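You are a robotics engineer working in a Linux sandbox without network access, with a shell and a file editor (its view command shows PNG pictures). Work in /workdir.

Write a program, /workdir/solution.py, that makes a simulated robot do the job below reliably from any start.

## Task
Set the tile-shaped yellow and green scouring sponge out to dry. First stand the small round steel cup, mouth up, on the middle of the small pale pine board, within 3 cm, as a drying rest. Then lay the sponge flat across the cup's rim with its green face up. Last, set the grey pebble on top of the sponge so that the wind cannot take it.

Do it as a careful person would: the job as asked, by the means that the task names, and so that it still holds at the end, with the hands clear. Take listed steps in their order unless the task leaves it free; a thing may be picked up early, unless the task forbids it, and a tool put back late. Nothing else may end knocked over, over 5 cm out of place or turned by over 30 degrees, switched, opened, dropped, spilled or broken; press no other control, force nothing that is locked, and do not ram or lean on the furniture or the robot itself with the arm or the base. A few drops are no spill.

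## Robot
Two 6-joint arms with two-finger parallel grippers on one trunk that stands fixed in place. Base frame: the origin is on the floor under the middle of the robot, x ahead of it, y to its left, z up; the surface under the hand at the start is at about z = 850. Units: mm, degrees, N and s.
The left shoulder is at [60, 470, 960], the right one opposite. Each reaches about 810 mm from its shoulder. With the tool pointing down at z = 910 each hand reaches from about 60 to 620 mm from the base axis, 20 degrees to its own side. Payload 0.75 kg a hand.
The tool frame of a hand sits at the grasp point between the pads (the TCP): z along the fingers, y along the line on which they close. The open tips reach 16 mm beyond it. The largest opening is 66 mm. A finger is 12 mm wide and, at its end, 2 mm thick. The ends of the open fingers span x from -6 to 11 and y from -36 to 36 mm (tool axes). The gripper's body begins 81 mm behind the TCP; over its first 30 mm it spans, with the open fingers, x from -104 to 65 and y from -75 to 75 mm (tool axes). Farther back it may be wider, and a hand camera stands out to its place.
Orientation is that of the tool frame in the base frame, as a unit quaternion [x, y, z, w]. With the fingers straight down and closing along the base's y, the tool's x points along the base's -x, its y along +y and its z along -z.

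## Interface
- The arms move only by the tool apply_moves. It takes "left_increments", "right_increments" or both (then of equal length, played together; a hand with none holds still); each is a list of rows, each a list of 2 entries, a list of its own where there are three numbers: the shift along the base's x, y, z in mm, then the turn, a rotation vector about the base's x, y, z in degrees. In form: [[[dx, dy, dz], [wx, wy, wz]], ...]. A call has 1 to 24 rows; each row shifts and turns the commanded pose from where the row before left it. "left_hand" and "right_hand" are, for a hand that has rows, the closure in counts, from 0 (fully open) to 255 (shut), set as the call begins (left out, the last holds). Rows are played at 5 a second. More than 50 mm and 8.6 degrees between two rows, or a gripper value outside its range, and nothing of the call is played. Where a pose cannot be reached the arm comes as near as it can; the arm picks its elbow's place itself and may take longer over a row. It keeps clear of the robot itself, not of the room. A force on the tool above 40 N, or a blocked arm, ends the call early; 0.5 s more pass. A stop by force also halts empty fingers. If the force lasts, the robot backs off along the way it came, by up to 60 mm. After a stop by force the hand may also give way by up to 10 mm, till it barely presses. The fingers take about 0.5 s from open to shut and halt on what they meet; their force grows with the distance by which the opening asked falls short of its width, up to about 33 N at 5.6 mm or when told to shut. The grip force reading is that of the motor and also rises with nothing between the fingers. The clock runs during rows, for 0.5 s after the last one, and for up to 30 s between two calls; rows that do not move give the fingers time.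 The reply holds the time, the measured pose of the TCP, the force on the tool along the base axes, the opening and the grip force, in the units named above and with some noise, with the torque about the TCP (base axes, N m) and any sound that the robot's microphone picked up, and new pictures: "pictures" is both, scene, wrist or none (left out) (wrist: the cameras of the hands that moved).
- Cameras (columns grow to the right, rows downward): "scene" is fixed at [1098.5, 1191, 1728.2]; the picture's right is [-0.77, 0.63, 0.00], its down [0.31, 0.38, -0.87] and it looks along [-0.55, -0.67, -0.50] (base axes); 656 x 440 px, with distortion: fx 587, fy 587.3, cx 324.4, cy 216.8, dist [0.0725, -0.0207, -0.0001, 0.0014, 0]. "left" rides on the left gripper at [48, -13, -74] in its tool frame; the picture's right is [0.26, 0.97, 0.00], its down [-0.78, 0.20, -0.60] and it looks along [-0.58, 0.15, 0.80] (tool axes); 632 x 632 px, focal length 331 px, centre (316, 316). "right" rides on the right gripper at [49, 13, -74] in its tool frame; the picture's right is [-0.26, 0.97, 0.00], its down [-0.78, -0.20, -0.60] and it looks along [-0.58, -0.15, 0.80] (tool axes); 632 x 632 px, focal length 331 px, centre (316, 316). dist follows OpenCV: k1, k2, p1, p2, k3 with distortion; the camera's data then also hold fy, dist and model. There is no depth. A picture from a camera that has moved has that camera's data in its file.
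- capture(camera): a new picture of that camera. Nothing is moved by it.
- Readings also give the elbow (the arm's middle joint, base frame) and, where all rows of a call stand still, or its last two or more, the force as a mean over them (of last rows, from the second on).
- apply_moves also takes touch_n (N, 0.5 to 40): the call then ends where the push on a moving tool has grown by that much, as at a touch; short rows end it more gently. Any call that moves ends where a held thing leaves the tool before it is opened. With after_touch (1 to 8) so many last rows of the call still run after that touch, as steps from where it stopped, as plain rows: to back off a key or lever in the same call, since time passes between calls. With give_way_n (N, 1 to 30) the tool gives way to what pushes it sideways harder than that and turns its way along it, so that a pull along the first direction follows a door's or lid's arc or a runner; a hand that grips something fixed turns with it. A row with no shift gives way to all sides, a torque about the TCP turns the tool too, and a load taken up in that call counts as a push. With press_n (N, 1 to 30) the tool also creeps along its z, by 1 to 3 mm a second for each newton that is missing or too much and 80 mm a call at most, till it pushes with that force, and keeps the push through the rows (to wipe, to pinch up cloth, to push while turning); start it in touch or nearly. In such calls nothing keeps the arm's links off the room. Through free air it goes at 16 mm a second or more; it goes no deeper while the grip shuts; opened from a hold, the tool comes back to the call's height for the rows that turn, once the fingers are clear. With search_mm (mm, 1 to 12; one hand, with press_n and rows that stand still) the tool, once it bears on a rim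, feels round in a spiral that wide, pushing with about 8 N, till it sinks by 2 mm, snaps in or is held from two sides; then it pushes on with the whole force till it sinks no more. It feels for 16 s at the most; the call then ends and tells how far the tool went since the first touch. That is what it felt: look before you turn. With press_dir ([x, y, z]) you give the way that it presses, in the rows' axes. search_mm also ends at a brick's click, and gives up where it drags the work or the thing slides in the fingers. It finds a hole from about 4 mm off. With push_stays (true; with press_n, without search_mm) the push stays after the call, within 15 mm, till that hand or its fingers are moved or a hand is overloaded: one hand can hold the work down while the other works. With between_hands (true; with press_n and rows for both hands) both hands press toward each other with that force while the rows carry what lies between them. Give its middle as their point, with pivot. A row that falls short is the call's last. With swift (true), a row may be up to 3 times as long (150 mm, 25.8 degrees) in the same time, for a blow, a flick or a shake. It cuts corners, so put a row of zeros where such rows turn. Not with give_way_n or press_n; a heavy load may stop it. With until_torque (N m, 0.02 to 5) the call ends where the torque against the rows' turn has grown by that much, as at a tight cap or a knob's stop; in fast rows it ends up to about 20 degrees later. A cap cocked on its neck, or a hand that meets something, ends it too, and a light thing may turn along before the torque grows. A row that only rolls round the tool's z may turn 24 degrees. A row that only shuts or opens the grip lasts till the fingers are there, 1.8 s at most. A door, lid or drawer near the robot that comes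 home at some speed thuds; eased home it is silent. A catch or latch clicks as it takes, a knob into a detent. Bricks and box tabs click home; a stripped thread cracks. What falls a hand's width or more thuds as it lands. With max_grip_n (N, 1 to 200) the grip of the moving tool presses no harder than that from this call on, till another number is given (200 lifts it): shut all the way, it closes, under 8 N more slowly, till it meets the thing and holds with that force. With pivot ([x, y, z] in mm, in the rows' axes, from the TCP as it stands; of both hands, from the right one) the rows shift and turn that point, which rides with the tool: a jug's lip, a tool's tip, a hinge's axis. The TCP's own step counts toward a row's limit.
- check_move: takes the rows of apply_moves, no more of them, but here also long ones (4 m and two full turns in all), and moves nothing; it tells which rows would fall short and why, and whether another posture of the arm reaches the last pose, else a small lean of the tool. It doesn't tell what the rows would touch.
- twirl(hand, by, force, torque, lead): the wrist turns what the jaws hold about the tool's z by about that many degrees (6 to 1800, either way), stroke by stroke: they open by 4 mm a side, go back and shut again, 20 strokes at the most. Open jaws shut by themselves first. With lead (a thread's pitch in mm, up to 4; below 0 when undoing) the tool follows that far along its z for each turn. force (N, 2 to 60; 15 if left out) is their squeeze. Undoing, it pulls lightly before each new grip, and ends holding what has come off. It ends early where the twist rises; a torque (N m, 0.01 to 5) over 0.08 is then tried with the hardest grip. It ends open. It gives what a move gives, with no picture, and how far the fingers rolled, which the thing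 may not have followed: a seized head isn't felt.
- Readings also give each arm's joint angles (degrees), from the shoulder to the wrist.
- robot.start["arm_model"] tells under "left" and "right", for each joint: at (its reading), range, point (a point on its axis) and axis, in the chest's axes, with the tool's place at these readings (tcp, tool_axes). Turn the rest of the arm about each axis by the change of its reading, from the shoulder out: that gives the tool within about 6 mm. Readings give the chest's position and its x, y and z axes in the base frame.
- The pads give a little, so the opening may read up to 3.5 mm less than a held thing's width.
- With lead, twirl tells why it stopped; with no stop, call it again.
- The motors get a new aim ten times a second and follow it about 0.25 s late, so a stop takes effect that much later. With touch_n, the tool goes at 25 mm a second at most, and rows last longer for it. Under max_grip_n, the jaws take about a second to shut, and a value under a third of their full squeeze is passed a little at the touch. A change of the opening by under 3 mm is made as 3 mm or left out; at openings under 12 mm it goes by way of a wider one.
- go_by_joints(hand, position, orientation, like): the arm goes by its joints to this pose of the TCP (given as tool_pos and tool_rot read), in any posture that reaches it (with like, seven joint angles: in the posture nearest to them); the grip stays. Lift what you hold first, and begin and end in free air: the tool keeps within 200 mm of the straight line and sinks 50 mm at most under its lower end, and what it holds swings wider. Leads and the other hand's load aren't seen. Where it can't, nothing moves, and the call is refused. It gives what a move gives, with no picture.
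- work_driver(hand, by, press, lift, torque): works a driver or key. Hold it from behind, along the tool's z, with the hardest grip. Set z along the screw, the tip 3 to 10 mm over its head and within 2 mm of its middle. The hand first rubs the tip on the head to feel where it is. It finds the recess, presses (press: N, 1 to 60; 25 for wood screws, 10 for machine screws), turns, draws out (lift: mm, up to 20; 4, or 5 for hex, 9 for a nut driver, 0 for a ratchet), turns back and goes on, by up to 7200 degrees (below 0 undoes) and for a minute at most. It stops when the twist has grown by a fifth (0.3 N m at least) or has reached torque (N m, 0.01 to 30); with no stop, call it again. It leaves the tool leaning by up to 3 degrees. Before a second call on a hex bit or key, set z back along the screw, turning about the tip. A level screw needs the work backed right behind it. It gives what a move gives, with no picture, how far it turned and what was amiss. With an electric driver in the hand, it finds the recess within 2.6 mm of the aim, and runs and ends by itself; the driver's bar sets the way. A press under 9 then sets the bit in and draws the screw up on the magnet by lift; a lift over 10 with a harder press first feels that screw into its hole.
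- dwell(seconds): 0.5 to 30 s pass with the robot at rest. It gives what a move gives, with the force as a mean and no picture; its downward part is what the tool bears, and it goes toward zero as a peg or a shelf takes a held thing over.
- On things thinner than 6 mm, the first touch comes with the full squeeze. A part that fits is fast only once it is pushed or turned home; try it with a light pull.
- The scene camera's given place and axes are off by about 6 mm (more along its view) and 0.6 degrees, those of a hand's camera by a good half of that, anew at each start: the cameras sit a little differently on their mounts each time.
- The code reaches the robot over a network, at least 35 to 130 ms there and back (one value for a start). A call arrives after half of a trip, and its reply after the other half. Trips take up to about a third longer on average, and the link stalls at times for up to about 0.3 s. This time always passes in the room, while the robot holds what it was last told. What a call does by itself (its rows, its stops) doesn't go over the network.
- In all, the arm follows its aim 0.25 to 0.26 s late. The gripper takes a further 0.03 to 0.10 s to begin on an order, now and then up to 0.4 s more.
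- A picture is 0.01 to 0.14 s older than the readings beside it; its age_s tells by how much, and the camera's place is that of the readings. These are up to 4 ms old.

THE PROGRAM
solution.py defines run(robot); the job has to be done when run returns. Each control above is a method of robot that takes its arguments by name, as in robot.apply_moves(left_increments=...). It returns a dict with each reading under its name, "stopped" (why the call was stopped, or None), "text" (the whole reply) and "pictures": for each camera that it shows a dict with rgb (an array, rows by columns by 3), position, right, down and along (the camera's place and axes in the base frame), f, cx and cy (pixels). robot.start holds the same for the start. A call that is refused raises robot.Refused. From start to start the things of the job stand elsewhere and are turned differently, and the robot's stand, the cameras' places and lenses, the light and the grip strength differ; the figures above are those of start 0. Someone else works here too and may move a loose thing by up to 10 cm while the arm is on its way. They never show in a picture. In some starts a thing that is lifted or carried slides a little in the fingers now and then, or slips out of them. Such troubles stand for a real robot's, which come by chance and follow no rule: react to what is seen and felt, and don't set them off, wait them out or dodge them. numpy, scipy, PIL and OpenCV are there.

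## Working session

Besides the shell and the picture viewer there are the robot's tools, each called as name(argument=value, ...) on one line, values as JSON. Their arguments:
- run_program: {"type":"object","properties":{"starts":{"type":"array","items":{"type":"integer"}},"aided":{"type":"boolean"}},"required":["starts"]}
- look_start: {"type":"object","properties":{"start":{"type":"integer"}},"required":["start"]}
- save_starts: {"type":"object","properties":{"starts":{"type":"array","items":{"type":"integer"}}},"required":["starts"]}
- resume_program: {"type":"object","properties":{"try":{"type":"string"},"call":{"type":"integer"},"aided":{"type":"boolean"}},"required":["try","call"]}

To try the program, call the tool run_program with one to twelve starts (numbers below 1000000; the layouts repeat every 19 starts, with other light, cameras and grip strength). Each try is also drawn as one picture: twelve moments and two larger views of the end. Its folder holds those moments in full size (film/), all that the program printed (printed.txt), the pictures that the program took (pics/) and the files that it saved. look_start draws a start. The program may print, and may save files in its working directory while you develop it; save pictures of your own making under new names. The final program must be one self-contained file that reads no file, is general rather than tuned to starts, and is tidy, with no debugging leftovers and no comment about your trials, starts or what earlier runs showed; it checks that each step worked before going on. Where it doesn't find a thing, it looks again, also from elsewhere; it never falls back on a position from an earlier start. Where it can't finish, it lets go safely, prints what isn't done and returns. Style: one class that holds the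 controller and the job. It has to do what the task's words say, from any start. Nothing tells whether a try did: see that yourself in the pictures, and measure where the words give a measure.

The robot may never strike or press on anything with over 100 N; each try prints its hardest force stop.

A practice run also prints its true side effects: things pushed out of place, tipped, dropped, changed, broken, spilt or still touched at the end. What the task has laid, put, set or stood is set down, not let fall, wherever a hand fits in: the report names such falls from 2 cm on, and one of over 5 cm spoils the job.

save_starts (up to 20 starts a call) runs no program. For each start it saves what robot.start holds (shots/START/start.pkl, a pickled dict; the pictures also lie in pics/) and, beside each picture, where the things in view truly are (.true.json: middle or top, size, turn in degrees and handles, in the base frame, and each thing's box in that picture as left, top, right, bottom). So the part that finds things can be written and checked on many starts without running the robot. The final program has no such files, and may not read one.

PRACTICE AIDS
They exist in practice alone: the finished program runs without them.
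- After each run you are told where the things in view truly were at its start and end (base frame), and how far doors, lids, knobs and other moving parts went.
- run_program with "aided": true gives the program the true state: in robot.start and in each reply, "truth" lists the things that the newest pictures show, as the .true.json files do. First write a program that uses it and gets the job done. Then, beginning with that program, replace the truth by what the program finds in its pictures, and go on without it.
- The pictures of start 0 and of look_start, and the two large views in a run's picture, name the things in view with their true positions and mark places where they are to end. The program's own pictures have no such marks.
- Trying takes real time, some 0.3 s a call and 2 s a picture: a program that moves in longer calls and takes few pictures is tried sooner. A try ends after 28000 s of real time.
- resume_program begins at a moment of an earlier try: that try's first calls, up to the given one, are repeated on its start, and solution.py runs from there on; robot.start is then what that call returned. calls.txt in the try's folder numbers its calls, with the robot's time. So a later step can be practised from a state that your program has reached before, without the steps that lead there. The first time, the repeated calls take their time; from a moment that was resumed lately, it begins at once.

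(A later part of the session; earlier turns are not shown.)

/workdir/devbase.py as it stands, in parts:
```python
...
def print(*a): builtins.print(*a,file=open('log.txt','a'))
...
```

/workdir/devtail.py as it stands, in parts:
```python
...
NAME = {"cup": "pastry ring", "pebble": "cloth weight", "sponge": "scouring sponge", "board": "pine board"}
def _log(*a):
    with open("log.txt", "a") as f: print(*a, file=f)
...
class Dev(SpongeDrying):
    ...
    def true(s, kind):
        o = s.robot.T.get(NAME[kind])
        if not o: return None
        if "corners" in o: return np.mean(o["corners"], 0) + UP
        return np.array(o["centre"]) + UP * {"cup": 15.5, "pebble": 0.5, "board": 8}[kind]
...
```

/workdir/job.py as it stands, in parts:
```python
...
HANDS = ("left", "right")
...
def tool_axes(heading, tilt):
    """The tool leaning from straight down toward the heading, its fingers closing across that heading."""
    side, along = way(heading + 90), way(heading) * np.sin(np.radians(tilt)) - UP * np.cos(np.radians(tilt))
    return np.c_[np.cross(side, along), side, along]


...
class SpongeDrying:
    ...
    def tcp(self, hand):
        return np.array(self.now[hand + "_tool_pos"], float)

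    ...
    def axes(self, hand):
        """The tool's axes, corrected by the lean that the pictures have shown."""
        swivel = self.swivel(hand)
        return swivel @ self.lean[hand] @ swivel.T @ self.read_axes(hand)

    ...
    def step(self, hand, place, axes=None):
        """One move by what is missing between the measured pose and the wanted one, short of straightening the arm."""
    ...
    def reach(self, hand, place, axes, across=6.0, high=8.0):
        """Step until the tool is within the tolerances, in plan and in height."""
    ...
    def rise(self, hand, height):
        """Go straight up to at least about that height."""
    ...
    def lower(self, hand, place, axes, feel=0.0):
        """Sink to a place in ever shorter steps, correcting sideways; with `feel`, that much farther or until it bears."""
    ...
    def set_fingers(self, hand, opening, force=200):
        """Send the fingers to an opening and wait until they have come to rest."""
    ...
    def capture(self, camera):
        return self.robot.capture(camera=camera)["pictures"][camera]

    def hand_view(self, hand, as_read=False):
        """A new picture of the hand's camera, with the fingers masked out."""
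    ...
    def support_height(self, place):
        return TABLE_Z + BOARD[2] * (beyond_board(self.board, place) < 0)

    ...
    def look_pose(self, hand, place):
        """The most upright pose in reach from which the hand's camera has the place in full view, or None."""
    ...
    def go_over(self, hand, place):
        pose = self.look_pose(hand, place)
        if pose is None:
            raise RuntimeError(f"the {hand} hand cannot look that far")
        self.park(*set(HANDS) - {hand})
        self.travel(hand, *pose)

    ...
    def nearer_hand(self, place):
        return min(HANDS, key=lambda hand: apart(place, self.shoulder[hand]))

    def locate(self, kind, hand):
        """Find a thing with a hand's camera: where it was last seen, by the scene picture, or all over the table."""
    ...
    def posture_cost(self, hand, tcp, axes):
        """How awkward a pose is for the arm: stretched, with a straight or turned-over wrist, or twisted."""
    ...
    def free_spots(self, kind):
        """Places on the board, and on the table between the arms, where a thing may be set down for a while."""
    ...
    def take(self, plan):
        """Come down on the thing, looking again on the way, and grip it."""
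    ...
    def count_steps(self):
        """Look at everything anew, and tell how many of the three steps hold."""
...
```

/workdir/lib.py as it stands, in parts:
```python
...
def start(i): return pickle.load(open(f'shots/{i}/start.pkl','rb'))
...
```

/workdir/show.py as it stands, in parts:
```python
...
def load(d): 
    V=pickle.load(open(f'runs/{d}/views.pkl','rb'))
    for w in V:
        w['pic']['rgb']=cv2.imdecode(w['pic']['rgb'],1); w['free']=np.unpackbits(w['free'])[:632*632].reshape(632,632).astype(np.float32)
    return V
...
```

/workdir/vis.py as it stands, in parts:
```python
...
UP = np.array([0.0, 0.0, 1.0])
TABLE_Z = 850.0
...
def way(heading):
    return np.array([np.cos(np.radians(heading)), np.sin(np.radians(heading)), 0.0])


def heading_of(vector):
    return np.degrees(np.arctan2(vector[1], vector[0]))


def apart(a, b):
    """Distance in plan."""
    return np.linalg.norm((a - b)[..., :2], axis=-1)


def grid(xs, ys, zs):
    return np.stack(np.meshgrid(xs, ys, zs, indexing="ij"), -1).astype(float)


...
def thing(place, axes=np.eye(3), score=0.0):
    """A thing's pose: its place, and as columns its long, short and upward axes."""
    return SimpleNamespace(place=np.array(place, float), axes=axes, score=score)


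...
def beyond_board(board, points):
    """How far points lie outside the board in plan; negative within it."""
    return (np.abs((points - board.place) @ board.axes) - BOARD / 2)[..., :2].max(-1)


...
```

run_program(starts=[2001,2002,2003,2004,2005,2006,2007,2008,2009,2010,2011,2012])

```text
start 2001: the program ran to its end; ended at 220 s after 147 calls; force stops 0; side effects: none; picture: runs/032_start2001/film.png
truly, at the start (base frame, mm): pastry ring middle [625.0, 296.0, 865.0], turned -107.0 degrees; pine board middle [578.0, 30.0, 857.0], turned 175.0 degrees; scouring sponge middle [360.0, -153.0, 865.0]; cloth weight middle [400.0, 221.0, 867.0], turned 27.0 degrees
truly, at the end (base frame, mm): pastry ring middle [565.0, 28.0, 880.0], turned -118.0 degrees; pine board middle [578.0, 30.0, 857.0], turned 175.0 degrees; scouring sponge middle [564.0, 27.0, 911.0]; cloth weight middle [566.0, 27.0, 942.0], turned 112.0 degrees
Done: the cup stands on the board, the sponge lies across it and the pebble on top.

start 2002: the program ran to its end; ended at 208 s after 154 calls; force stops 0; side effects: none; picture: runs/032_start2002/film.png
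truly, at the start (base frame, mm): pastry ring middle [541.0, 185.0, 865.0], turned -172.0 degrees; pine board middle [447.0, -107.0, 857.0], turned 79.0 degrees; scouring sponge middle [375.0, -289.0, 865.0]; cloth weight middle [351.0, 132.0, 867.0], turned 75.0 degrees
truly, at the end (base frame, mm): pastry ring middle [450.0, -116.0, 880.0], turned -165.0 degrees; pine board middle [447.0, -107.0, 857.0], turned 79.0 degrees; scouring sponge middle [448.0, -114.0, 911.0]; cloth weight middle [451.0, -113.0, 942.0], turned 47.0 degrees
Done: the cup stands on the board, the sponge lies across it and the pebble on top.

start 2003: the program ran to its end; ended at 249 s after 165 calls; force stops 0; side effects: none; picture: runs/032_start2003/film.png
truly, at the start (base frame, mm): pastry ring middle [495.0, 188.0, 865.0], turned -17.0 degrees; pine board middle [438.0, -95.0, 857.0], turned 110.0 degrees; scouring sponge middle [341.0, -327.0, 865.0]; cloth weight middle [340.0, 181.0, 867.0], turned -111.0 degrees
truly, at the end (base frame, mm): pastry ring middle [427.0, -95.0, 880.0], turned -19.0 degrees; pine board middle [438.0, -95.0, 857.0], turned 110.0 degrees; scouring sponge middle [427.0, -94.0, 911.0]; cloth weight middle [432.0, -95.0, 942.0], turned -66.0 degrees
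Mishap: the cup is no longer where it was
Done: the cup stands on the board, the sponge lies across it and the pebble on top.

start 2004: the program ran to its end; ended at 212 s after 158 calls; force stops 0; side effects: none; picture: runs/032_start2004/film.png
truly, at the start (base frame, mm): pastry ring middle [644.0, 195.0, 865.0], turned -111.0 degrees; pine board middle [406.0, 18.0, 857.0], turned 101.0 degrees; scouring sponge middle [580.0, -268.0, 865.0]; cloth weight middle [384.0, 239.0, 867.0], turned -72.0 degrees
truly, at the end (base frame, mm): pastry ring middle [403.0, 27.0, 880.0], turned -127.0 degrees; pine board middle [406.0, 18.0, 857.0], turned 101.0 degrees; scouring sponge middle [400.0, 25.0, 911.0]; cloth weight middle [399.0, 23.0, 942.0], turned -61.0 degrees
Done: the cup stands on the board, the sponge lies across it and the pebble on top.

start 2005: the program ran to its end; ended at 221 s after 158 calls; force stops 0; side effects: none; picture: runs/032_start2005/film.png
truly, at the start (base frame, mm): pastry ring middle [547.0, 239.0, 865.0], turned 16.0 degrees; pine board middle [525.0, -42.0, 857.0], turned -144.0 degrees; scouring sponge middle [521.0, -346.0, 865.0]; cloth weight middle [378.0, 167.0, 867.0], turned -15.0 degrees
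truly, at the end (base frame, mm): pastry ring middle [514.0, -43.0, 880.0], turned -40.0 degrees; pine board middle [525.0, -42.0, 857.0], turned -144.0 degrees; scouring sponge middle [515.0, -40.0, 911.0]; cloth weight middle [520.0, -43.0, 942.0], turned -52.0 degrees
Done: the cup stands on the board, the sponge lies across it and the pebble on top.

start 2006: the program ran to its end; ended at 222 s after 150 calls; force stops 0; side effects: none; picture: runs/032_start2006/film.png
truly, at the start (base frame, mm): pastry ring middle [539.0, 247.0, 865.0], turned -161.0 degrees; pine board middle [433.0, -62.0, 857.0], turned 0.0 degrees; scouring sponge middle [566.0, -279.0, 865.0]; cloth weight middle [392.0, 250.0, 867.0], turned 91.0 degrees
truly, at the end (base frame, mm): pastry ring middle [429.0, -57.0, 880.0], turned 163.0 degrees; pine board middle [433.0, -62.0, 857.0], turned 0.0 degrees; scouring sponge middle [430.0, -53.0, 911.0]; cloth weight middle [427.0, -51.0, 942.0], turned 132.0 degrees
Done: the cup stands on the board, the sponge lies across it and the pebble on top.

start 2007: the program ran to its end; ended at 453 s after 316 calls; force stops 0; side effects: none; picture: runs/032_start2007/film.png
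truly, at the start (base frame, mm): pastry ring middle [494.0, 161.0, 865.0], turned 138.0 degrees; pine board middle [598.0, -107.0, 857.0], turned -98.0 degrees; scouring sponge middle [595.0, -288.0, 865.0]; cloth weight middle [391.0, 250.0, 867.0], turned -156.0 degrees
truly, at the end (base frame, mm): pastry ring middle [588.0, -110.0, 880.0], turned 117.0 degrees; pine board middle [598.0, -107.0, 857.0], turned -98.0 degrees; scouring sponge middle [586.0, -109.0, 911.0]; cloth weight middle [590.0, -106.0, 942.0], turned 30.0 degrees
Mishap: the cup is no longer where it was
Mishap: the pebble slipped out of the fingers
Mishap: the pebble slipped out of the fingers
Done: the cup stands on the board, the sponge lies across it and the pebble on top.

start 2008: the program ran to its end; ended at 252 s after 171 calls; force stops 0; side effects: none; picture: runs/032_start2008/film.png
truly, at the start (base frame, mm): pastry ring middle [541.0, 199.0, 865.0], turned -27.0 degrees; pine board middle [512.0, -33.0, 857.0], turned 124.0 degrees; scouring sponge middle [566.0, -305.0, 865.0]; cloth weight middle [352.0, 175.0, 867.0], turned -39.0 degrees
truly, at the end (base frame, mm): pastry ring middle [513.0, -28.0, 880.0], turned -26.0 degrees; pine board middle [512.0, -33.0, 857.0], turned 124.0 degrees; scouring sponge middle [505.0, -27.0, 911.0]; cloth weight middle [507.0, -28.0, 942.0], turned -65.0 degrees
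Mishap: the pebble is no longer where it was
Done: the cup stands on the board, the sponge lies across it and the pebble on top.

start 2009: the program ran to its end; ended at 300 s after 208 calls; force stops 0; side effects: none; picture: runs/032_start2009/film.png
truly, at the start (base frame, mm): pastry ring middle [487.0, 139.0, 865.0], turned 28.0 degrees; pine board middle [458.0, -154.0, 857.0], turned -85.0 degrees; scouring sponge middle [335.0, -368.0, 865.0]; cloth weight middle [347.0, 106.0, 867.0], turned 0.0 degrees
truly, at the end (base frame, mm): pastry ring middle [462.0, -151.0, 880.0], turned 4.0 degrees; pine board middle [458.0, -154.0, 857.0], turned -85.0 degrees; scouring sponge middle [460.0, -152.0, 911.0]; cloth weight middle [464.0, -149.0, 942.0], turned 11.0 degrees
Mishap: the cup is no longer where it was
Done: the cup stands on the board, the sponge lies across it and the pebble on top.

start 2010: the program ran to its end; ended at 294 s after 204 calls; force stops 0; side effects: none; picture: runs/032_start2010/film.png
truly, at the start (base frame, mm): pastry ring middle [579.0, 121.0, 865.0], turned 48.0 degrees; pine board middle [448.0, -82.0, 857.0], turned 85.0 degrees; scouring sponge middle [577.0, -297.0, 865.0]; cloth weight middle [460.0, 176.0, 867.0], turned -84.0 degrees
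truly, at the end (base frame, mm): pastry ring middle [438.0, -75.0, 880.0], turned 12.0 degrees; pine board middle [448.0, -82.0, 857.0], turned 85.0 degrees; scouring sponge middle [436.0, -77.0, 911.0]; cloth weight middle [434.0, -81.0, 942.0], turned -64.0 degrees
Mishap: the pebble slipped out of the fingers
Done: the cup stands on the board, the sponge lies across it and the pebble on top.

start 2011: the program ran to its end; ended at 241 s after 159 calls; force stops 0; side effects: none; picture: runs/032_start2011/film.png
truly, at the start (base frame, mm): pastry ring middle [617.0, 218.0, 865.0], turned 111.0 degrees; pine board middle [531.0, -28.0, 857.0], turned 50.0 degrees; scouring sponge middle [491.0, -253.0, 865.0]; cloth weight middle [327.0, 194.0, 867.0], turned -127.0 degrees
truly, at the end (base frame, mm): pastry ring middle [521.0, -21.0, 880.0], turned 107.0 degrees; pine board middle [531.0, -28.0, 857.0], turned 50.0 degrees; scouring sponge middle [518.0, -22.0, 911.0]; cloth weight middle [524.0, -20.0, 942.0], turned -46.0 degrees
Done: the cup stands on the board, the sponge lies across it and the pebble on top.

start 2012: the program ran to its end; ended at 275 s after 196 calls; force stops 0; side effects: none; picture: runs/032_start2012/film.png
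truly, at the start (base frame, mm): pastry ring middle [571.0, 215.0, 865.0], turned -27.0 degrees; pine board middle [572.0, -41.0, 857.0], turned 116.0 degrees; scouring sponge middle [505.0, -241.0, 865.0]; cloth weight middle [434.0, 167.0, 867.0], turned -24.0 degrees
truly, at the end (base frame, mm): pastry ring middle [565.0, -32.0, 880.0], turned -33.0 degrees; pine board middle [572.0, -41.0, 857.0], turned 116.0 degrees; scouring sponge middle [560.0, -30.0, 911.0]; cloth weight middle [558.0, -29.0, 942.0], turned -129.0 degrees
Done: the cup stands on the board, the sponge lies across it and the pebble on top.
```

run_program(starts=[2013,2014,2015,2016,2017,2018,2019,2020,2021,2022,2023,2024])

```text
start 2013: the program ran to its end; ended at 285 s after 208 calls; force stops 0; side effects: none; picture: runs/033_start2013/film.png
truly, at the start (base frame, mm): pastry ring middle [655.0, 116.0, 865.0], turned 104.0 degrees; pine board middle [476.0, -87.0, 857.0], turned -67.0 degrees; scouring sponge middle [345.0, -328.0, 865.0]; cloth weight middle [327.0, 179.0, 867.0], turned 16.0 degrees
truly, at the end (base frame, mm): pastry ring middle [470.0, -92.0, 880.0], turned 103.0 degrees; pine board middle [476.0, -87.0, 857.0], turned -67.0 degrees; scouring sponge middle [472.0, -91.0, 911.0]; cloth weight middle [471.0, -95.0, 942.0], turned -49.0 degrees
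Done: the cup stands on the board, the sponge lies across it and the pebble on top.

start 2014: the program ran to its end; ended at 199 s after 143 calls; force stops 0; side effects: none; picture: runs/033_start2014/film.png
truly, at the start (base frame, mm): pastry ring middle [557.0, 279.0, 865.0], turned -51.0 degrees; pine board middle [541.0, 7.0, 857.0], turned -96.0 degrees; scouring sponge middle [528.0, -211.0, 865.0]; cloth weight middle [379.0, 233.0, 867.0], turned 81.0 degrees
truly, at the end (base frame, mm): pastry ring middle [547.0, 7.0, 880.0], turned -26.0 degrees; pine board middle [541.0, 7.0, 857.0], turned -96.0 degrees; scouring sponge middle [547.0, 6.0, 911.0]; cloth weight middle [547.0, 11.0, 942.0], turned 131.0 degrees
Done: the cup stands on the board, the sponge lies across it and the pebble on top.

start 2015: the program ran to its end; ended at 341 s after 233 calls; force stops 0; side effects: none; picture: runs/033_start2015/film.png
truly, at the start (base frame, mm): pastry ring middle [677.0, 215.0, 865.0], turned -144.0 degrees; pine board middle [553.0, -38.0, 857.0], turned 96.0 degrees; scouring sponge middle [408.0, -333.0, 865.0]; cloth weight middle [490.0, 232.0, 867.0], turned -108.0 degrees
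truly, at the end (base frame, mm): pastry ring middle [552.0, -36.0, 880.0], turned -156.0 degrees; pine board middle [553.0, -38.0, 857.0], turned 96.0 degrees; scouring sponge middle [549.0, -39.0, 911.0]; cloth weight middle [552.0, -39.0, 942.0], turned -53.0 degrees
Mishap: the pebble slipped out of the fingers
Done: the cup stands on the board, the sponge lies across it and the pebble on top.

start 2016: the program ran to its end; ended at 222 s after 162 calls; force stops 0; side effects: none; picture: runs/033_start2016/film.png
truly, at the start (base frame, mm): pastry ring middle [597.0, 109.0, 865.0], turned -150.0 degrees; pine board middle [448.0, -117.0, 857.0], turned -81.0 degrees; scouring sponge middle [340.0, -303.0, 865.0]; cloth weight middle [415.0, 239.0, 867.0], turned 23.0 degrees
truly, at the end (base frame, mm): pastry ring middle [444.0, -107.0, 880.0], turned -173.0 degrees; pine board middle [448.0, -117.0, 857.0], turned -81.0 degrees; scouring sponge middle [445.0, -105.0, 911.0]; cloth weight middle [441.0, -106.0, 942.0], turned -60.0 degrees
Done: the cup stands on the board, the sponge lies across it and the pebble on top.

start 2017: the program ran to its end; ended at 230 s after 159 calls; force stops 0; side effects: none; picture: runs/033_start2017/film.png
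truly, at the start (base frame, mm): pastry ring middle [487.0, 180.0, 865.0], turned -21.0 degrees; pine board middle [478.0, -82.0, 857.0], turned 25.0 degrees; scouring sponge middle [509.0, -337.0, 865.0]; cloth weight middle [381.0, 165.0, 867.0], turned 31.0 degrees
truly, at the end (base frame, mm): pastry ring middle [476.0, -84.0, 880.0], turned 24.0 degrees; pine board middle [478.0, -82.0, 857.0], turned 25.0 degrees; scouring sponge middle [473.0, -84.0, 911.0]; cloth weight middle [474.0, -82.0, 942.0], turned 6.0 degrees
Done: the cup stands on the board, the sponge lies across it and the pebble on top.

start 2018: the program ran to its end; ended at 260 s after 167 calls; force stops 0; side effects: none; picture: runs/033_start2018/film.png
truly, at the start (base frame, mm): pastry ring middle [554.0, 212.0, 865.0], turned 36.0 degrees; pine board middle [465.0, -19.0, 857.0], turned -122.0 degrees; scouring sponge middle [549.0, -333.0, 865.0]; cloth weight middle [439.0, 213.0, 867.0], turned -158.0 degrees
truly, at the end (base frame, mm): pastry ring middle [460.0, -16.0, 880.0], turned 29.0 degrees; pine board middle [465.0, -19.0, 857.0], turned -122.0 degrees; scouring sponge middle [465.0, -15.0, 911.0]; cloth weight middle [471.0, -21.0, 942.0], turned -67.0 degrees
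Mishap: the pebble is no longer where it was
Done: the cup stands on the board, the sponge lies across it and the pebble on top.

start 2019: the program ran to its end; ended at 213 s after 156 calls; force stops 0; side effects: none; picture: runs/033_start2019/film.png
truly, at the start (base frame, mm): pastry ring middle [580.0, 144.0, 865.0], turned -35.0 degrees; pine board middle [396.0, -77.0, 857.0], turned -161.0 degrees; scouring sponge middle [377.0, -293.0, 865.0]; cloth weight middle [481.0, 155.0, 867.0], turned 143.0 degrees
truly, at the end (base frame, mm): pastry ring middle [389.0, -75.0, 880.0], turned -79.0 degrees; pine board middle [396.0, -77.0, 857.0], turned -161.0 degrees; scouring sponge middle [385.0, -73.0, 911.0]; cloth weight middle [384.0, -74.0, 942.0], turned 149.0 degrees
Done: the cup stands on the board, the sponge lies across it and the pebble on top.

start 2020: the program ran to its end; ended at 233 s after 167 calls; force stops 0; side effects: none; picture: runs/033_start2020/film.png
truly, at the start (base frame, mm): pastry ring middle [625.0, 296.0, 865.0], turned -107.0 degrees; pine board middle [578.0, 30.0, 857.0], turned 175.0 degrees; scouring sponge middle [360.0, -153.0, 865.0]; cloth weight middle [400.0, 221.0, 867.0], turned 27.0 degrees
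truly, at the end (base frame, mm): pastry ring middle [580.0, 33.0, 880.0], turned -110.0 degrees; pine board middle [578.0, 30.0, 857.0], turned 175.0 degrees; scouring sponge middle [578.0, 33.0, 911.0]; cloth weight middle [578.0, 35.0, 942.0], turned 117.0 degrees
Mishap: the cup is no longer where it was
Done: the cup stands on the board, the sponge lies across it and the pebble on top.

start 2021: the program ran to its end; ended at 213 s after 160 calls; force stops 0; side effects: none; picture: runs/033_start2021/film.png
truly, at the start (base frame, mm): pastry ring middle [541.0, 185.0, 865.0], turned -172.0 degrees; pine board middle [447.0, -107.0, 857.0], turned 79.0 degrees; scouring sponge middle [375.0, -289.0, 865.0]; cloth weight middle [351.0, 132.0, 867.0], turned 75.0 degrees
truly, at the end (base frame, mm): pastry ring middle [448.0, -104.0, 880.0], turned -158.0 degrees; pine board middle [447.0, -107.0, 857.0], turned 79.0 degrees; scouring sponge middle [448.0, -97.0, 911.0]; cloth weight middle [451.0, -96.0, 942.0], turned 45.0 degrees
Done: the cup stands on the board, the sponge lies across it and the pebble on top.

start 2022: the program ran to its end; ended at 215 s after 150 calls; force stops 0; side effects: none; picture: runs/033_start2022/film.png
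truly, at the start (base frame, mm): pastry ring middle [495.0, 188.0, 865.0], turned -17.0 degrees; pine board middle [438.0, -95.0, 857.0], turned 110.0 degrees; scouring sponge middle [341.0, -327.0, 865.0]; cloth weight middle [340.0, 181.0, 867.0], turned -111.0 degrees
truly, at the end (base frame, mm): pastry ring middle [441.0, -98.0, 880.0], turned -2.0 degrees; pine board middle [438.0, -95.0, 857.0], turned 110.0 degrees; scouring sponge middle [442.0, -94.0, 911.0]; cloth weight middle [446.0, -88.0, 942.0], turned -64.0 degrees
Done: the cup stands on the board, the sponge lies across it and the pebble on top.

start 2023: the program ran to its end; ended at 215 s after 158 calls; force stops 0; side effects: none; picture: runs/033_start2023/film.png
truly, at the start (base frame, mm): pastry ring middle [644.0, 195.0, 865.0], turned -111.0 degrees; pine board middle [406.0, 18.0, 857.0], turned 101.0 degrees; scouring sponge middle [580.0, -268.0, 865.0]; cloth weight middle [384.0, 239.0, 867.0], turned -72.0 degrees
truly, at the end (base frame, mm): pastry ring middle [411.0, 20.0, 880.0], turned -144.0 degrees; pine board middle [406.0, 18.0, 857.0], turned 101.0 degrees; scouring sponge middle [411.0, 16.0, 911.0]; cloth weight middle [410.0, 15.0, 942.0], turned -62.0 degrees
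Done: the cup stands on the board, the sponge lies across it and the pebble on top.

start 2024: the program ran to its end; ended at 1434 s after 728 calls; force stops 0; side effects: pastry ring tipped; picture: runs/033_start2024/film.png
truly, at the start (base frame, mm): pastry ring middle [547.0, 239.0, 865.0], turned 16.0 degrees; pine board middle [525.0, -42.0, 857.0], turned -144.0 degrees; scouring sponge middle [521.0, -346.0, 865.0]; cloth weight middle [378.0, 167.0, 867.0], turned -15.0 degrees
truly, at the end (base frame, mm): pastry ring middle [618.0, 131.0, 881.0], turned -125.0 degrees; pine board middle [525.0, -42.0, 857.0], turned -144.0 degrees; scouring sponge middle [521.0, -346.0, 865.0]; cloth weight middle [378.0, 167.0, 867.0], turned -15.0 degrees
Mishap: the cup slipped out of the fingers
Mishap: the cup is not to be found
Mishap: the cup is not to be found
Mishap: the cup is not to be found
Mishap: the cup is not to be found
Mishap: the cup is not to be found
Mishap: the cup is not to be found
Mishap: the cup is not to be found
Mishap: the cup is not to be found
Mishap: the cup is not to be found
Mishap: the cup is not to be found
Mishap: the cup is not to be found
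Mishap: the cup is not to be found
Mishap: the cup is not to be found
Mishap: the cup is not to be found
Mishap: the cup is not to be found
Mishap: the cup is not to be found
Mishap: the cup is not to be found
Mishap: the cup is not to be found
Mishap: the cup is not to be found
Not done: the cup does not stand on the board's middle; the sponge does not lie across the cup; the pebble does not lie on the sponge
```

```bash
cd /workdir && ls runs/032_start2007 runs/032_start2007/pics | head -70 | tr '\n' ' '; cat runs/032_start2007/pics/$(ls runs/032_start2007/pics | grep json | tail -1) | head -c 600
```

```text
runs/032_start2007: calls.txt film film.png pics printed.txt solution.py  runs/032_start2007/pics: 000_left.json 000_left.png 000_right.json 000_right.png 000_scene.json 000_scene.png 007_scene.json 007_scene.png 011_left.json 011_left.png 015_left.json 015_left.png 019_left.json 019_left.png 025_left.json 025_left.png 060_scene.json 060_scene.png 063_right.json 063_right.png 066_right.json 066_right.png 071_right.json 071_right.png 078_right.json 078_right.png 086_scene.json 086_scene.png 089_right.json 089_right.png 092_right.json 092_right.png 097_right.json 097_right.png 104_right.json 104_right.png 130_right.json 130_right.png 135_scene.json 135_scene.png 137_right.json 137_right.png 140_right.json 140_right.png 142_right.json 142_right.png 147_right.json 147_right.png 163_right.json 163_right.png 165_right.json 165_right.png 182_right.json 182_right.png 185_scene.json 185_scene.png 188_left.json 188_left.png 191_left.json 191_left.png 193_left.json {"position": [1001.5, 444.2, 1449.8], "right": [-0.6601, 0.7512, 0.0], "down": [0.3961, 0.3481, -0.8496], "along": [-0.6383, -0.5608, -0.5274], "f": 587.0, "cx": 324.4, "cy": 216.8, "fy": 587.3, "dist": [0.0725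, -0.0207, -0.0001, 0.0014, 0], "model": "radial", "age_s": 0.072}
```

View /workdir/runs/033_start2024/film.png

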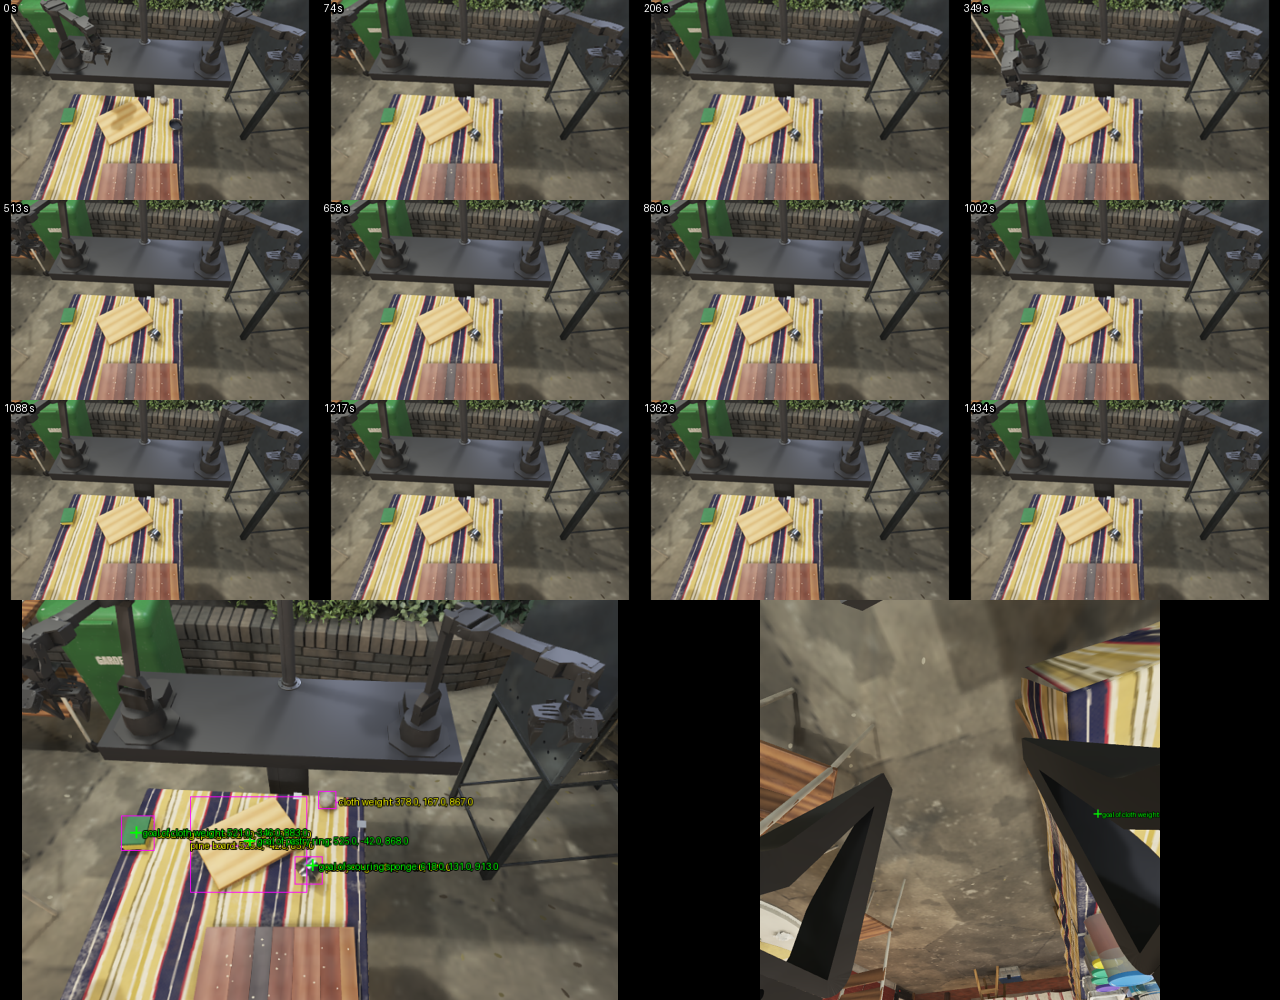

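```bash
cd /workdir && head -50 runs/033_start2024/calls.txt | cut -c1-220; ls runs/033_start2024/pics | grep png | head -24 | tr '\n' ' '
```

```text
1 3.2 s apply_moves
2 4.2 s apply_moves
3 4.3 s capture
4 12.3 s apply_moves
5 13.3 s apply_moves
6 13.4 s capture
7 17.2 s apply_moves
8 18.2 s apply_moves
9 18.3 s capture
10 20.2 s apply_moves
11 21.4 s apply_moves
12 22.4 s apply_moves
13 22.5 s capture
14 23.6 s apply_moves
15 24.6 s apply_moves
16 25.6 s apply_moves
17 26.6 s apply_moves
18 27.6 s apply_moves
19 27.7 s capture
20 28.8 s apply_moves
21 29.8 s apply_moves
22 30.8 s apply_moves
23 31.8 s apply_moves
24 32.8 s apply_moves
25 35.2 s apply_moves
26 36.6 s apply_moves
27 39.5 s apply_moves
28 41.0 s apply_moves
29 42.7 s apply_moves
30 43.7 s apply_moves
31 44.9 s apply_moves
32 47.5 s apply_moves
33 49.1 s apply_moves
34 50.3 s apply_moves
35 51.3 s apply_moves
36 56.7 s apply_moves
37 57.9 s apply_moves
38 59.9 s apply_moves
39 60.0 s capture
40 68.6 s apply_moves
41 68.7 s capture
42 74.2 s apply_moves
43 75.2 s apply_moves
44 75.3 s capture
45 82.9 s apply_moves
46 83.0 s capture
47 85.9 s apply_moves
48 86.0 s capture
49 88.5 s apply_moves
50 89.5 s apply_moves
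000_left.png 000_right.png 000_scene.png 003_scene.png 007_left.png 011_left.png 015_left.png 022_left.png 047_scene.png 050_left.png 054_scene.png 057_left.png 059_left.png 063_left.png 066_left.png 072_right.png 077_left.png 080_left.png 086_right.png 089_right.png 092_scene.png 095_left.png 098_scene.png 100_left.png 
```

```bash
cd /workdir && python3 - <<'E'
import cv2,numpy as np
d='runs/033_start2024/pics/'
n=['007_left','022_left','050_left','057_left','059_left','063_left','066_left','077_left']
M=[cv2.resize(cv2.imread(d+k+'.png'),(400,400),interpolation=cv2.INTER_AREA) for k in n]
for m,k in zip(M,n): cv2.putText(m,k,(4,16),0,.6,(0,255,255),2)
cv2.imwrite('pics/a.png',np.vstack([np.hstack(M[:4]),np.hstack(M[4:])]))
E
python3 - <<'E'
import json,glob
f=sorted(glob.glob('/workdir/shots/*/pics/000_scene.true.json'))[0]
print(f, json.dumps(json.load(open(f)))[:1500])
E
```

```text
/workdir/shots/0/pics/000_scene.true.json {"time_s": 0.0, "things": [{"name": "pastry ring", "centre": [557.0, 279.0, 865.0], "size": [72.0, 62.0, 31.0], "yaw": -51.0, "tilt": 0, "foot_top_z": [850.0, 881.0], "box": [239, 306, 270, 336]}, {"name": "pine board", "centre": [541.0, 7.0, 857.0], "size": [190.0, 260.0, 15.0], "yaw": -96.0, "tilt": 0, "foot_top_z": [850.0, 865.0], "box": [142, 239, 264, 308]}, {"name": "scouring sponge", "centre": [528.0, -211.0, 865.0], "corners": [[499.0, -167.0, 879.0], [499.0, -255.0, 879.0], [557.0, -255.0, 879.0], [557.0, -167.0, 879.0]], "top_z": 880.0, "box": [152, 219, 187, 248]}, {"name": "cloth weight", "centre": [379.0, 233.0, 867.0], "size": [60.0, 50.0, 35.0], "yaw": 81.0, "tilt": 0, "foot_top_z": [850.0, 885.0], "box": [294, 275, 315, 293]}]}
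```

View /workdir/pics/a.png

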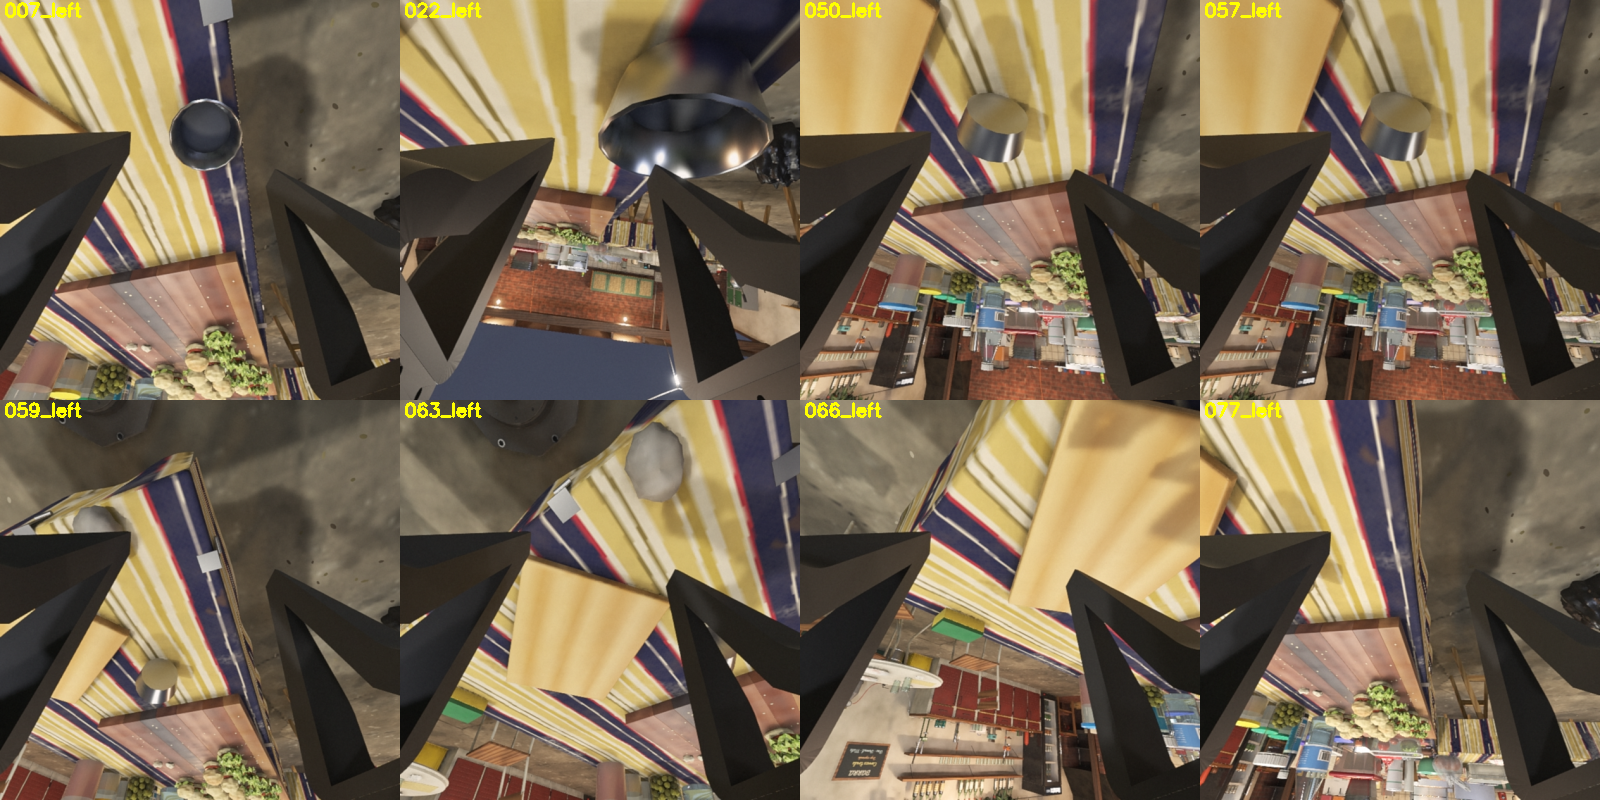

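```bash
cd /workdir; ls -d runs/0[23]*_start* | wc -l; grep -l "cup slipped" runs/*/printed.txt | tr '\n' ' '; echo; grep -l "sponge slipped" runs/*/printed.txt | tr '\n' ' '; echo; grep -l "pebble slipped" runs/0[23]*/printed.txt | wc -l; python3 - <<'E'
import cv2,numpy as np
d='runs/033_start2024/pics/'
a=cv2.imread(d+'050_left.png')[110:290,80:260]; b=cv2.imread(d+'059_left.png')[370:520,170:320]; c=cv2.imread(d+'047_scene.png')[260:330,300:370]
cv2.imwrite('pics/a.png',np.hstack([cv2.resize(x,(500,500),interpolation=cv2.INTER_CUBIC) for x in (a,b,c)]))
E
```

```text
102
runs/016_start107/printed.txt runs/021_start117/printed.txt runs/023_start1010/printed.txt runs/030_start141/printed.txt runs/033_start2024/printed.txt 

21
```

View /workdir/pics/a.png

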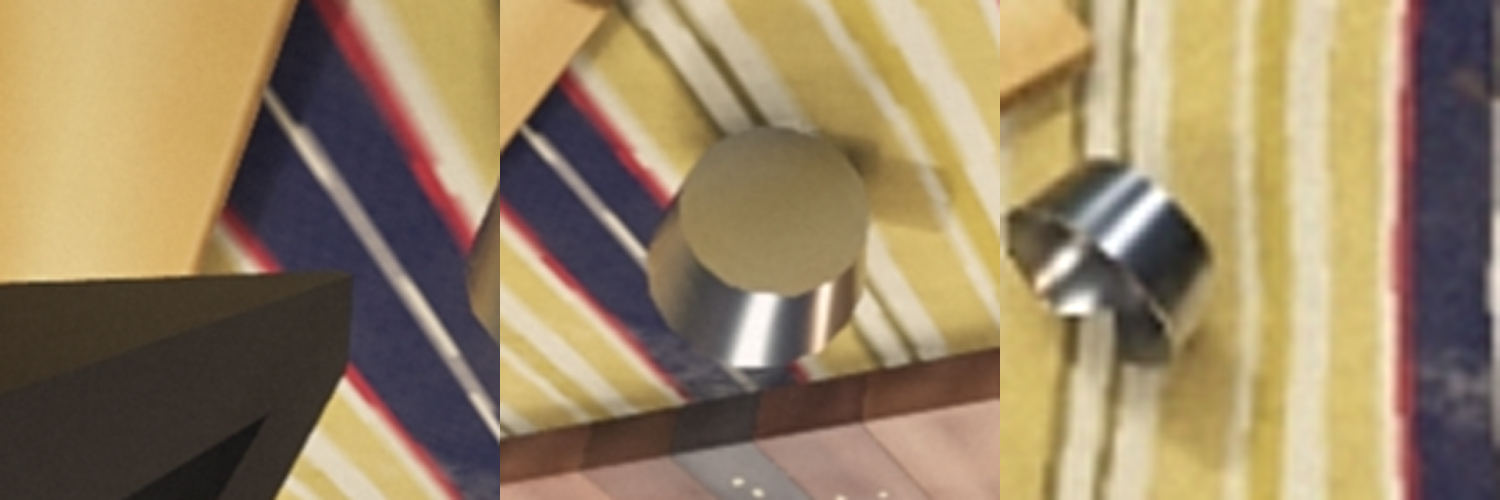

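```bash
cd /workdir && cat > laytail.py <<'E'

# ---- practice scaffolding: lay the cup on its side
class Lay(Dev):
    def cup_truth(s):
        s.capture("scene"); return s.robot.T[NAME["cup"]]
    def lay(s, rng):
        s.count_steps(); hand = "left"
        for attempt in range(3):
            s.locate("cup", hand); seen = s.known["cup"]; b = heading_of(seen.place - s.shoulder[hand])
            s.take(SimpleNamespace(hand=hand, kind="cup", tilt=45, side=rng.choice([-1, 1]), take=b))
            opts = []
            for spot in [*s.free_spots("cup"), *grid([380, 440, 500, 560], [130, 170], [TABLE_Z]).reshape(-1, 3)]:
                if any(apart(spot, k.place) < 110 for k in s.known.values()) or -45 < beyond_board(s.board, spot) < 50 or spot[1] > 175 or spot[0] < 370: continue
                spot = np.r_[spot[:2], s.support_height(spot)]
                for off in range(-120, 121, 20):
                    h = heading_of(spot - s.shoulder[hand]) + off
                    if max(s.posture_cost(hand, spot + UP * 70, tool_axes(h, t)) for t in (20, -20, -55)) < 25: opts.append((spot, h))
            spot, h = opts[rng.integers(len(opts))]
            s.rise(hand, 960); s.reach(hand, spot + UP * 105, tool_axes(h, 10)); t = -31
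            for _ in range(3):
                s.reach(hand, spot + UP * 90, tool_axes(h, t)); T = s.cup_truth(); _log("LAY", t, T)
                if abs(T["tilt"] - 78) < 5: break
                t = max(t - (78 - T["tilt"]), -62)
            gap = T["centre"][2] - spot[2] - 31
            s.lower(hand, s.tcp(hand) - UP * gap, tool_axes(h, t), feel=3); _log("LAY down", s.cup_truth())
            s.held = None; s.set_fingers(hand, 22)
            s.step(hand, s.tcp(hand) + way(h) * 35 + UP * 22); s.rise(hand, 980); s.set_fingers(hand, 66)
            T = s.cup_truth(); _log("LAID", h, T)
            s.known["cup"] = thing(np.r_[T["centre"][:2], spot[2] + 31])
            if T["tilt"] > 50: return h
        return None
E
cat > laydata.py <<'E'
def run(robot):
    d = Lay(robot); rng = np.random.default_rng(int(abs(robot.start["left_tool_pos"][0]) * 1000))
    try:
        h = d.lay(rng)
        if h is None: print("not laid"); return
        c = d.known["cup"].place; d.views = []
        for k in range(7):
            place = c + np.r_[rng.uniform(-80, 80, 2), 0] * (k > 1); hand = HANDS[k in (1, 6)]
            if not d.look_pose(hand, place): continue
            d.go_over(hand, place); d.hand_view(hand); d.views[-1]["mouth"] = h; d.views[-1]["lead"] = place
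        hand = d.nearer_hand(c); axes = d.look_pose(hand, c)[1]; d.go_over(hand, c); d.set_fingers(hand, 0, 10)
        tip = lambda out: c + way(h) * out + UP * 19 - 16 * axes[:, 2]
        d.reach(hand, tip(55) + UP * 50, axes); d.lower(hand, tip(55), axes)
        for out in range(40, -21, -15):
            d.step(hand, tip(out), axes); _log("NUDGE", out, d.cup_truth())
        print("mouth", round(h), "bearing", round(heading_of(c - d.shoulder[hand])), "tilt after", d.cup_truth()["tilt"])
    except Exception: _log(traceback.format_exc()); print(traceback.format_exc()[-400:])
    finally:
        for v in d.views: v["free"] = np.packbits(v["free"] > .5); v["pic"] = dict(v["pic"], rgb=cv2.imencode(".png", v["pic"]["rgb"])[1])
        pickle.dump(d.views, open("views.pkl", "wb"))
E
cat vis.py job.py devtail.py laytail.py laydata.py > solution.py; python3 -c "import solution"
```

```text
(no output)
```

run_program(starts=[301,302,303,304], aided=true)

```text
start 301: the program ran to its end; ended at 149 s after 101 calls; force stops 0; side effects: none; picture: runs/034_start301/film.png
truly, at the start (base frame, mm): pastry ring middle [617.0, 218.0, 865.0], turned 111.0 degrees; pine board middle [531.0, -28.0, 857.0], turned 50.0 degrees; scouring sponge middle [491.0, -253.0, 865.0]; cloth weight middle [327.0, 194.0, 867.0], turned -127.0 degrees
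truly, at the end (base frame, mm): pastry ring middle [554.0, 185.0, 865.0], turned 14.0 degrees; pine board middle [531.0, -28.0, 857.0], turned 50.0 degrees; scouring sponge middle [491.0, -253.0, 865.0]; cloth weight middle [327.0, 194.0, 867.0], turned -127.0 degrees; open sandwich middle [942.0, 167.0, 881.0]
mouth -134 bearing -34 tilt after 0

start 302: the program ran to its end; ended at 213 s after 150 calls; force stops 0; side effects: none; picture: runs/034_start302/film.png
truly, at the start (base frame, mm): pastry ring middle [571.0, 215.0, 865.0], turned -27.0 degrees; pine board middle [572.0, -41.0, 857.0], turned 116.0 degrees; scouring sponge middle [505.0, -241.0, 865.0]; cloth weight middle [434.0, 167.0, 867.0], turned -24.0 degrees
truly, at the end (base frame, mm): pastry ring middle [365.0, -21.0, 865.0], turned 162.0 degrees; pine board middle [572.0, -41.0, 857.0], turned 116.0 degrees; scouring sponge middle [505.0, -241.0, 865.0]; cloth weight middle [434.0, 167.0, 867.0], turned -24.0 degrees
mouth 46 bearing -55 tilt after 0

start 303: the program ran to its end; ended at 142 s after 92 calls; force stops 0; side effects: none; picture: runs/034_start303/film.png
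truly, at the start (base frame, mm): pastry ring middle [655.0, 116.0, 865.0], turned 104.0 degrees; pine board middle [476.0, -87.0, 857.0], turned -67.0 degrees; scouring sponge middle [345.0, -328.0, 865.0]; cloth weight middle [327.0, 179.0, 867.0], turned 16.0 degrees
truly, at the end (base frame, mm): pastry ring middle [410.0, 186.0, 865.0], turned -54.0 degrees; pine board middle [476.0, -87.0, 857.0], turned -67.0 degrees; scouring sponge middle [345.0, -328.0, 865.0]; cloth weight middle [314.0, 179.0, 867.0], turned 21.0 degrees
mouth -145 bearing -44 tilt after 0

start 304: the program ran to its end; ended at 47 s after 37 calls; force stops 0; side effects: pastry ring is still touched; picture: runs/034_start304/film.png
truly, at the start (base frame, mm): pastry ring middle [557.0, 279.0, 865.0], turned -51.0 degrees; pine board middle [541.0, 7.0, 857.0], turned -96.0 degrees; scouring sponge middle [528.0, -211.0, 865.0]; cloth weight middle [379.0, 233.0, 867.0], turned 81.0 degrees
truly, at the end (base frame, mm): pastry ring middle [554.0, 273.0, 867.0], turned -47.0 degrees; pine board middle [541.0, 7.0, 857.0], turned -96.0 degrees; scouring sponge middle [528.0, -211.0, 865.0]; cloth weight middle [379.0, 233.0, 867.0], turned 81.0 degrees; open sandwich middle [942.0, 217.0, 881.0]
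 s.reach(hand, spot + UP * 105, tool_axes(h, 10)); t = -31
    ~~~~~~^^^^^^^^^^^
  File "solution.py", line 640, in rise
    self.step(hand, np.r_[start[:2], height + slack])
    ~~~~~~~~~^^^^^^^^^^^^^^^^^^^^^^^^^^^^^^^^^^^^^^^^
  File "solution.py", line 615, in step
    raise RuntimeError(f"the {hand} hand does not get where it is sent")
RuntimeError: the left hand does not get where it is sent
```

```bash
cd /workdir && for r in 301 302 303; do echo == $r; grep "^LA\|^NUDGE" runs/034_start$r/log.txt | sed "s/'name': 'pastry ring', //; s/'size.*'yaw/'yaw/; s/, 'foot.*//" | cut -c1-150; done; tail -22 runs/034_start304/log.txt | cut -c1-170 | grep "#"; grep -A9 "NUDGE 40" runs/034_start301/log.txt | grep " by "
```

```text
== 301
LAY -31 {'centre': [530.0, 154.0, 951.0], 'yaw': -20.0, 'tilt': 72
LAY -37 {'centre': [529.0, 156.0, 952.0], 'yaw': -23.0, 'tilt': 77
LAY down {'centre': [531.0, 155.0, 882.0], 'yaw': -24.0, 'tilt': 77
LAID -134.2808170098591 {'centre': [525.0, 153.0, 881.0], 'yaw': -36.0, 'tilt': 85
NUDGE 40 {'centre': [525.0, 153.0, 881.0], 'yaw': -36.0, 'tilt': 85
NUDGE 25 {'centre': [525.0, 153.0, 881.0], 'yaw': -36.0, 'tilt': 85
NUDGE 10 {'centre': [529.0, 157.0, 882.0], 'yaw': -22.0, 'tilt': 75
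NUDGE -5 {'centre': [554.0, 185.0, 865.0], 'yaw': 14.0, 'tilt': 0
NUDGE -20 {'centre': [554.0, 185.0, 865.0], 'yaw': 14.0, 'tilt': 0
== 302
LAY -31 {'centre': [352.0, 41.0, 936.0], 'yaw': 51.0, 'tilt': 59
LAY -50 {'centre': [353.0, 41.0, 947.0], 'yaw': 55.0, 'tilt': 78
LAY down {'centre': [352.0, 41.0, 882.0], 'yaw': 59.0, 'tilt': 78
LAID 46.00028318404282 {'centre': [366.0, 46.0, 865.0], 'yaw': 66.0, 'tilt': 0
LAY -31 {'centre': [395.0, 5.0, 942.0], 'yaw': 149.0, 'tilt': 59
LAY -50 {'centre': [394.0, 6.0, 940.0], 'yaw': 136.0, 'tilt': 78
LAY down {'centre': [394.0, 4.0, 882.0], 'yaw': 136.0, 'tilt': 77
LAID 46.00028318404282 {'centre': [393.0, 3.0, 883.0], 'yaw': 138.0, 'tilt': 74
NUDGE 40 {'centre': [393.0, 3.0, 883.0], 'yaw': 138.0, 'tilt': 74
NUDGE 25 {'centre': [393.0, 3.0, 883.0], 'yaw': 138.0, 'tilt': 74
NUDGE 10 {'centre': [393.0, 3.0, 883.0], 'yaw': 139.0, 'tilt': 73
NUDGE -5 {'centre': [365.0, -21.0, 865.0], 'yaw': 162.0, 'tilt': 0
NUDGE -20 {'centre': [365.0, -21.0, 865.0], 'yaw': 162.0, 'tilt': 0
== 303
LAY -31 {'centre': [369.0, 179.0, 936.0], 'yaw': -46.0, 'tilt': 67
LAY -42 {'centre': [370.0, 178.0, 936.0], 'yaw': -53.0, 'tilt': 77
LAY down {'centre': [371.0, 178.0, 882.0], 'yaw': -52.0, 'tilt': 78
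LAID -145.0089510668719 {'centre': [373.0, 168.0, 882.0], 'yaw': -63.0, 'tilt': 82
NUDGE 40 {'centre': [373.0, 168.0, 882.0], 'yaw': -63.0, 'tilt': 82
NUDGE 25 {'centre': [373.0, 168.0, 882.0], 'yaw': -63.0, 'tilt': 82
NUDGE 10 {'centre': [376.0, 170.0, 882.0], 'yaw': -62.0, 'tilt': 74
NUDGE -5 {'centre': [410.0, 186.0, 865.0], 'yaw': -54.0, 'tilt': 0
NUDGE -20 {'centre': [410.0, 186.0, 865.0], 'yaw': -54.0, 'tilt': 0
      #31 l by [-1.   0.8 -1.8] at [546.6 256.  875.2] lag [-1.9 -1.6 -8.8] w 46.1 reach 389 F 6
      #32 l by [-1.8  0.5 -2. ] at [546.5 255.  874.7] lag [ -3.6  -0.1 -10.3] w 46.3 reach 383 F 7
      #33 l by [-1.7  1.5 -1.5] at [543.8 253.7 873.9] lag [ -2.7   2.7 -11. ] w 45.8 reach 385 F 6
#33 lowered, over goal [-1.  -2.8  0.7]
#35 fingers left 14.9 F 24.8
      #36 l by [  0.    0.  106.6] at [544.7 257.5 874. ] lag [-3.6 -1.1 95.5] w 14.6 reach 385 F 5
      #37 l by [  3.6   1.1 -95.5] at [550.6 256.1 873.8] lag [-5.9  1.4  0.2] w 14.4 reach 383 F 31
      #93 l by [12.4 11.5  2.7] at [506.1 137.1 917. ] lag [ 1.  -0.2  0.8] w 0.0 reach 541 F 22
      #95 l by [ 9.6 10.3 -1.2] at [514.5 147.7 915.9] lag [ 2.3 -0.5  0.6] w 0.0 reach 542 F 21
      #97 l by [11.7 10.4 -0.1] at [526.3 157.6 915.2] lag [2.2 0.  1.2] w 0.0 reach 546 F 23
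      #99 l by [10.4 11.3  0.6] at [537.2 169.3 916.2] lag [ 1.6 -0.4  0.7] w 0.0 reach 549 F 8
```

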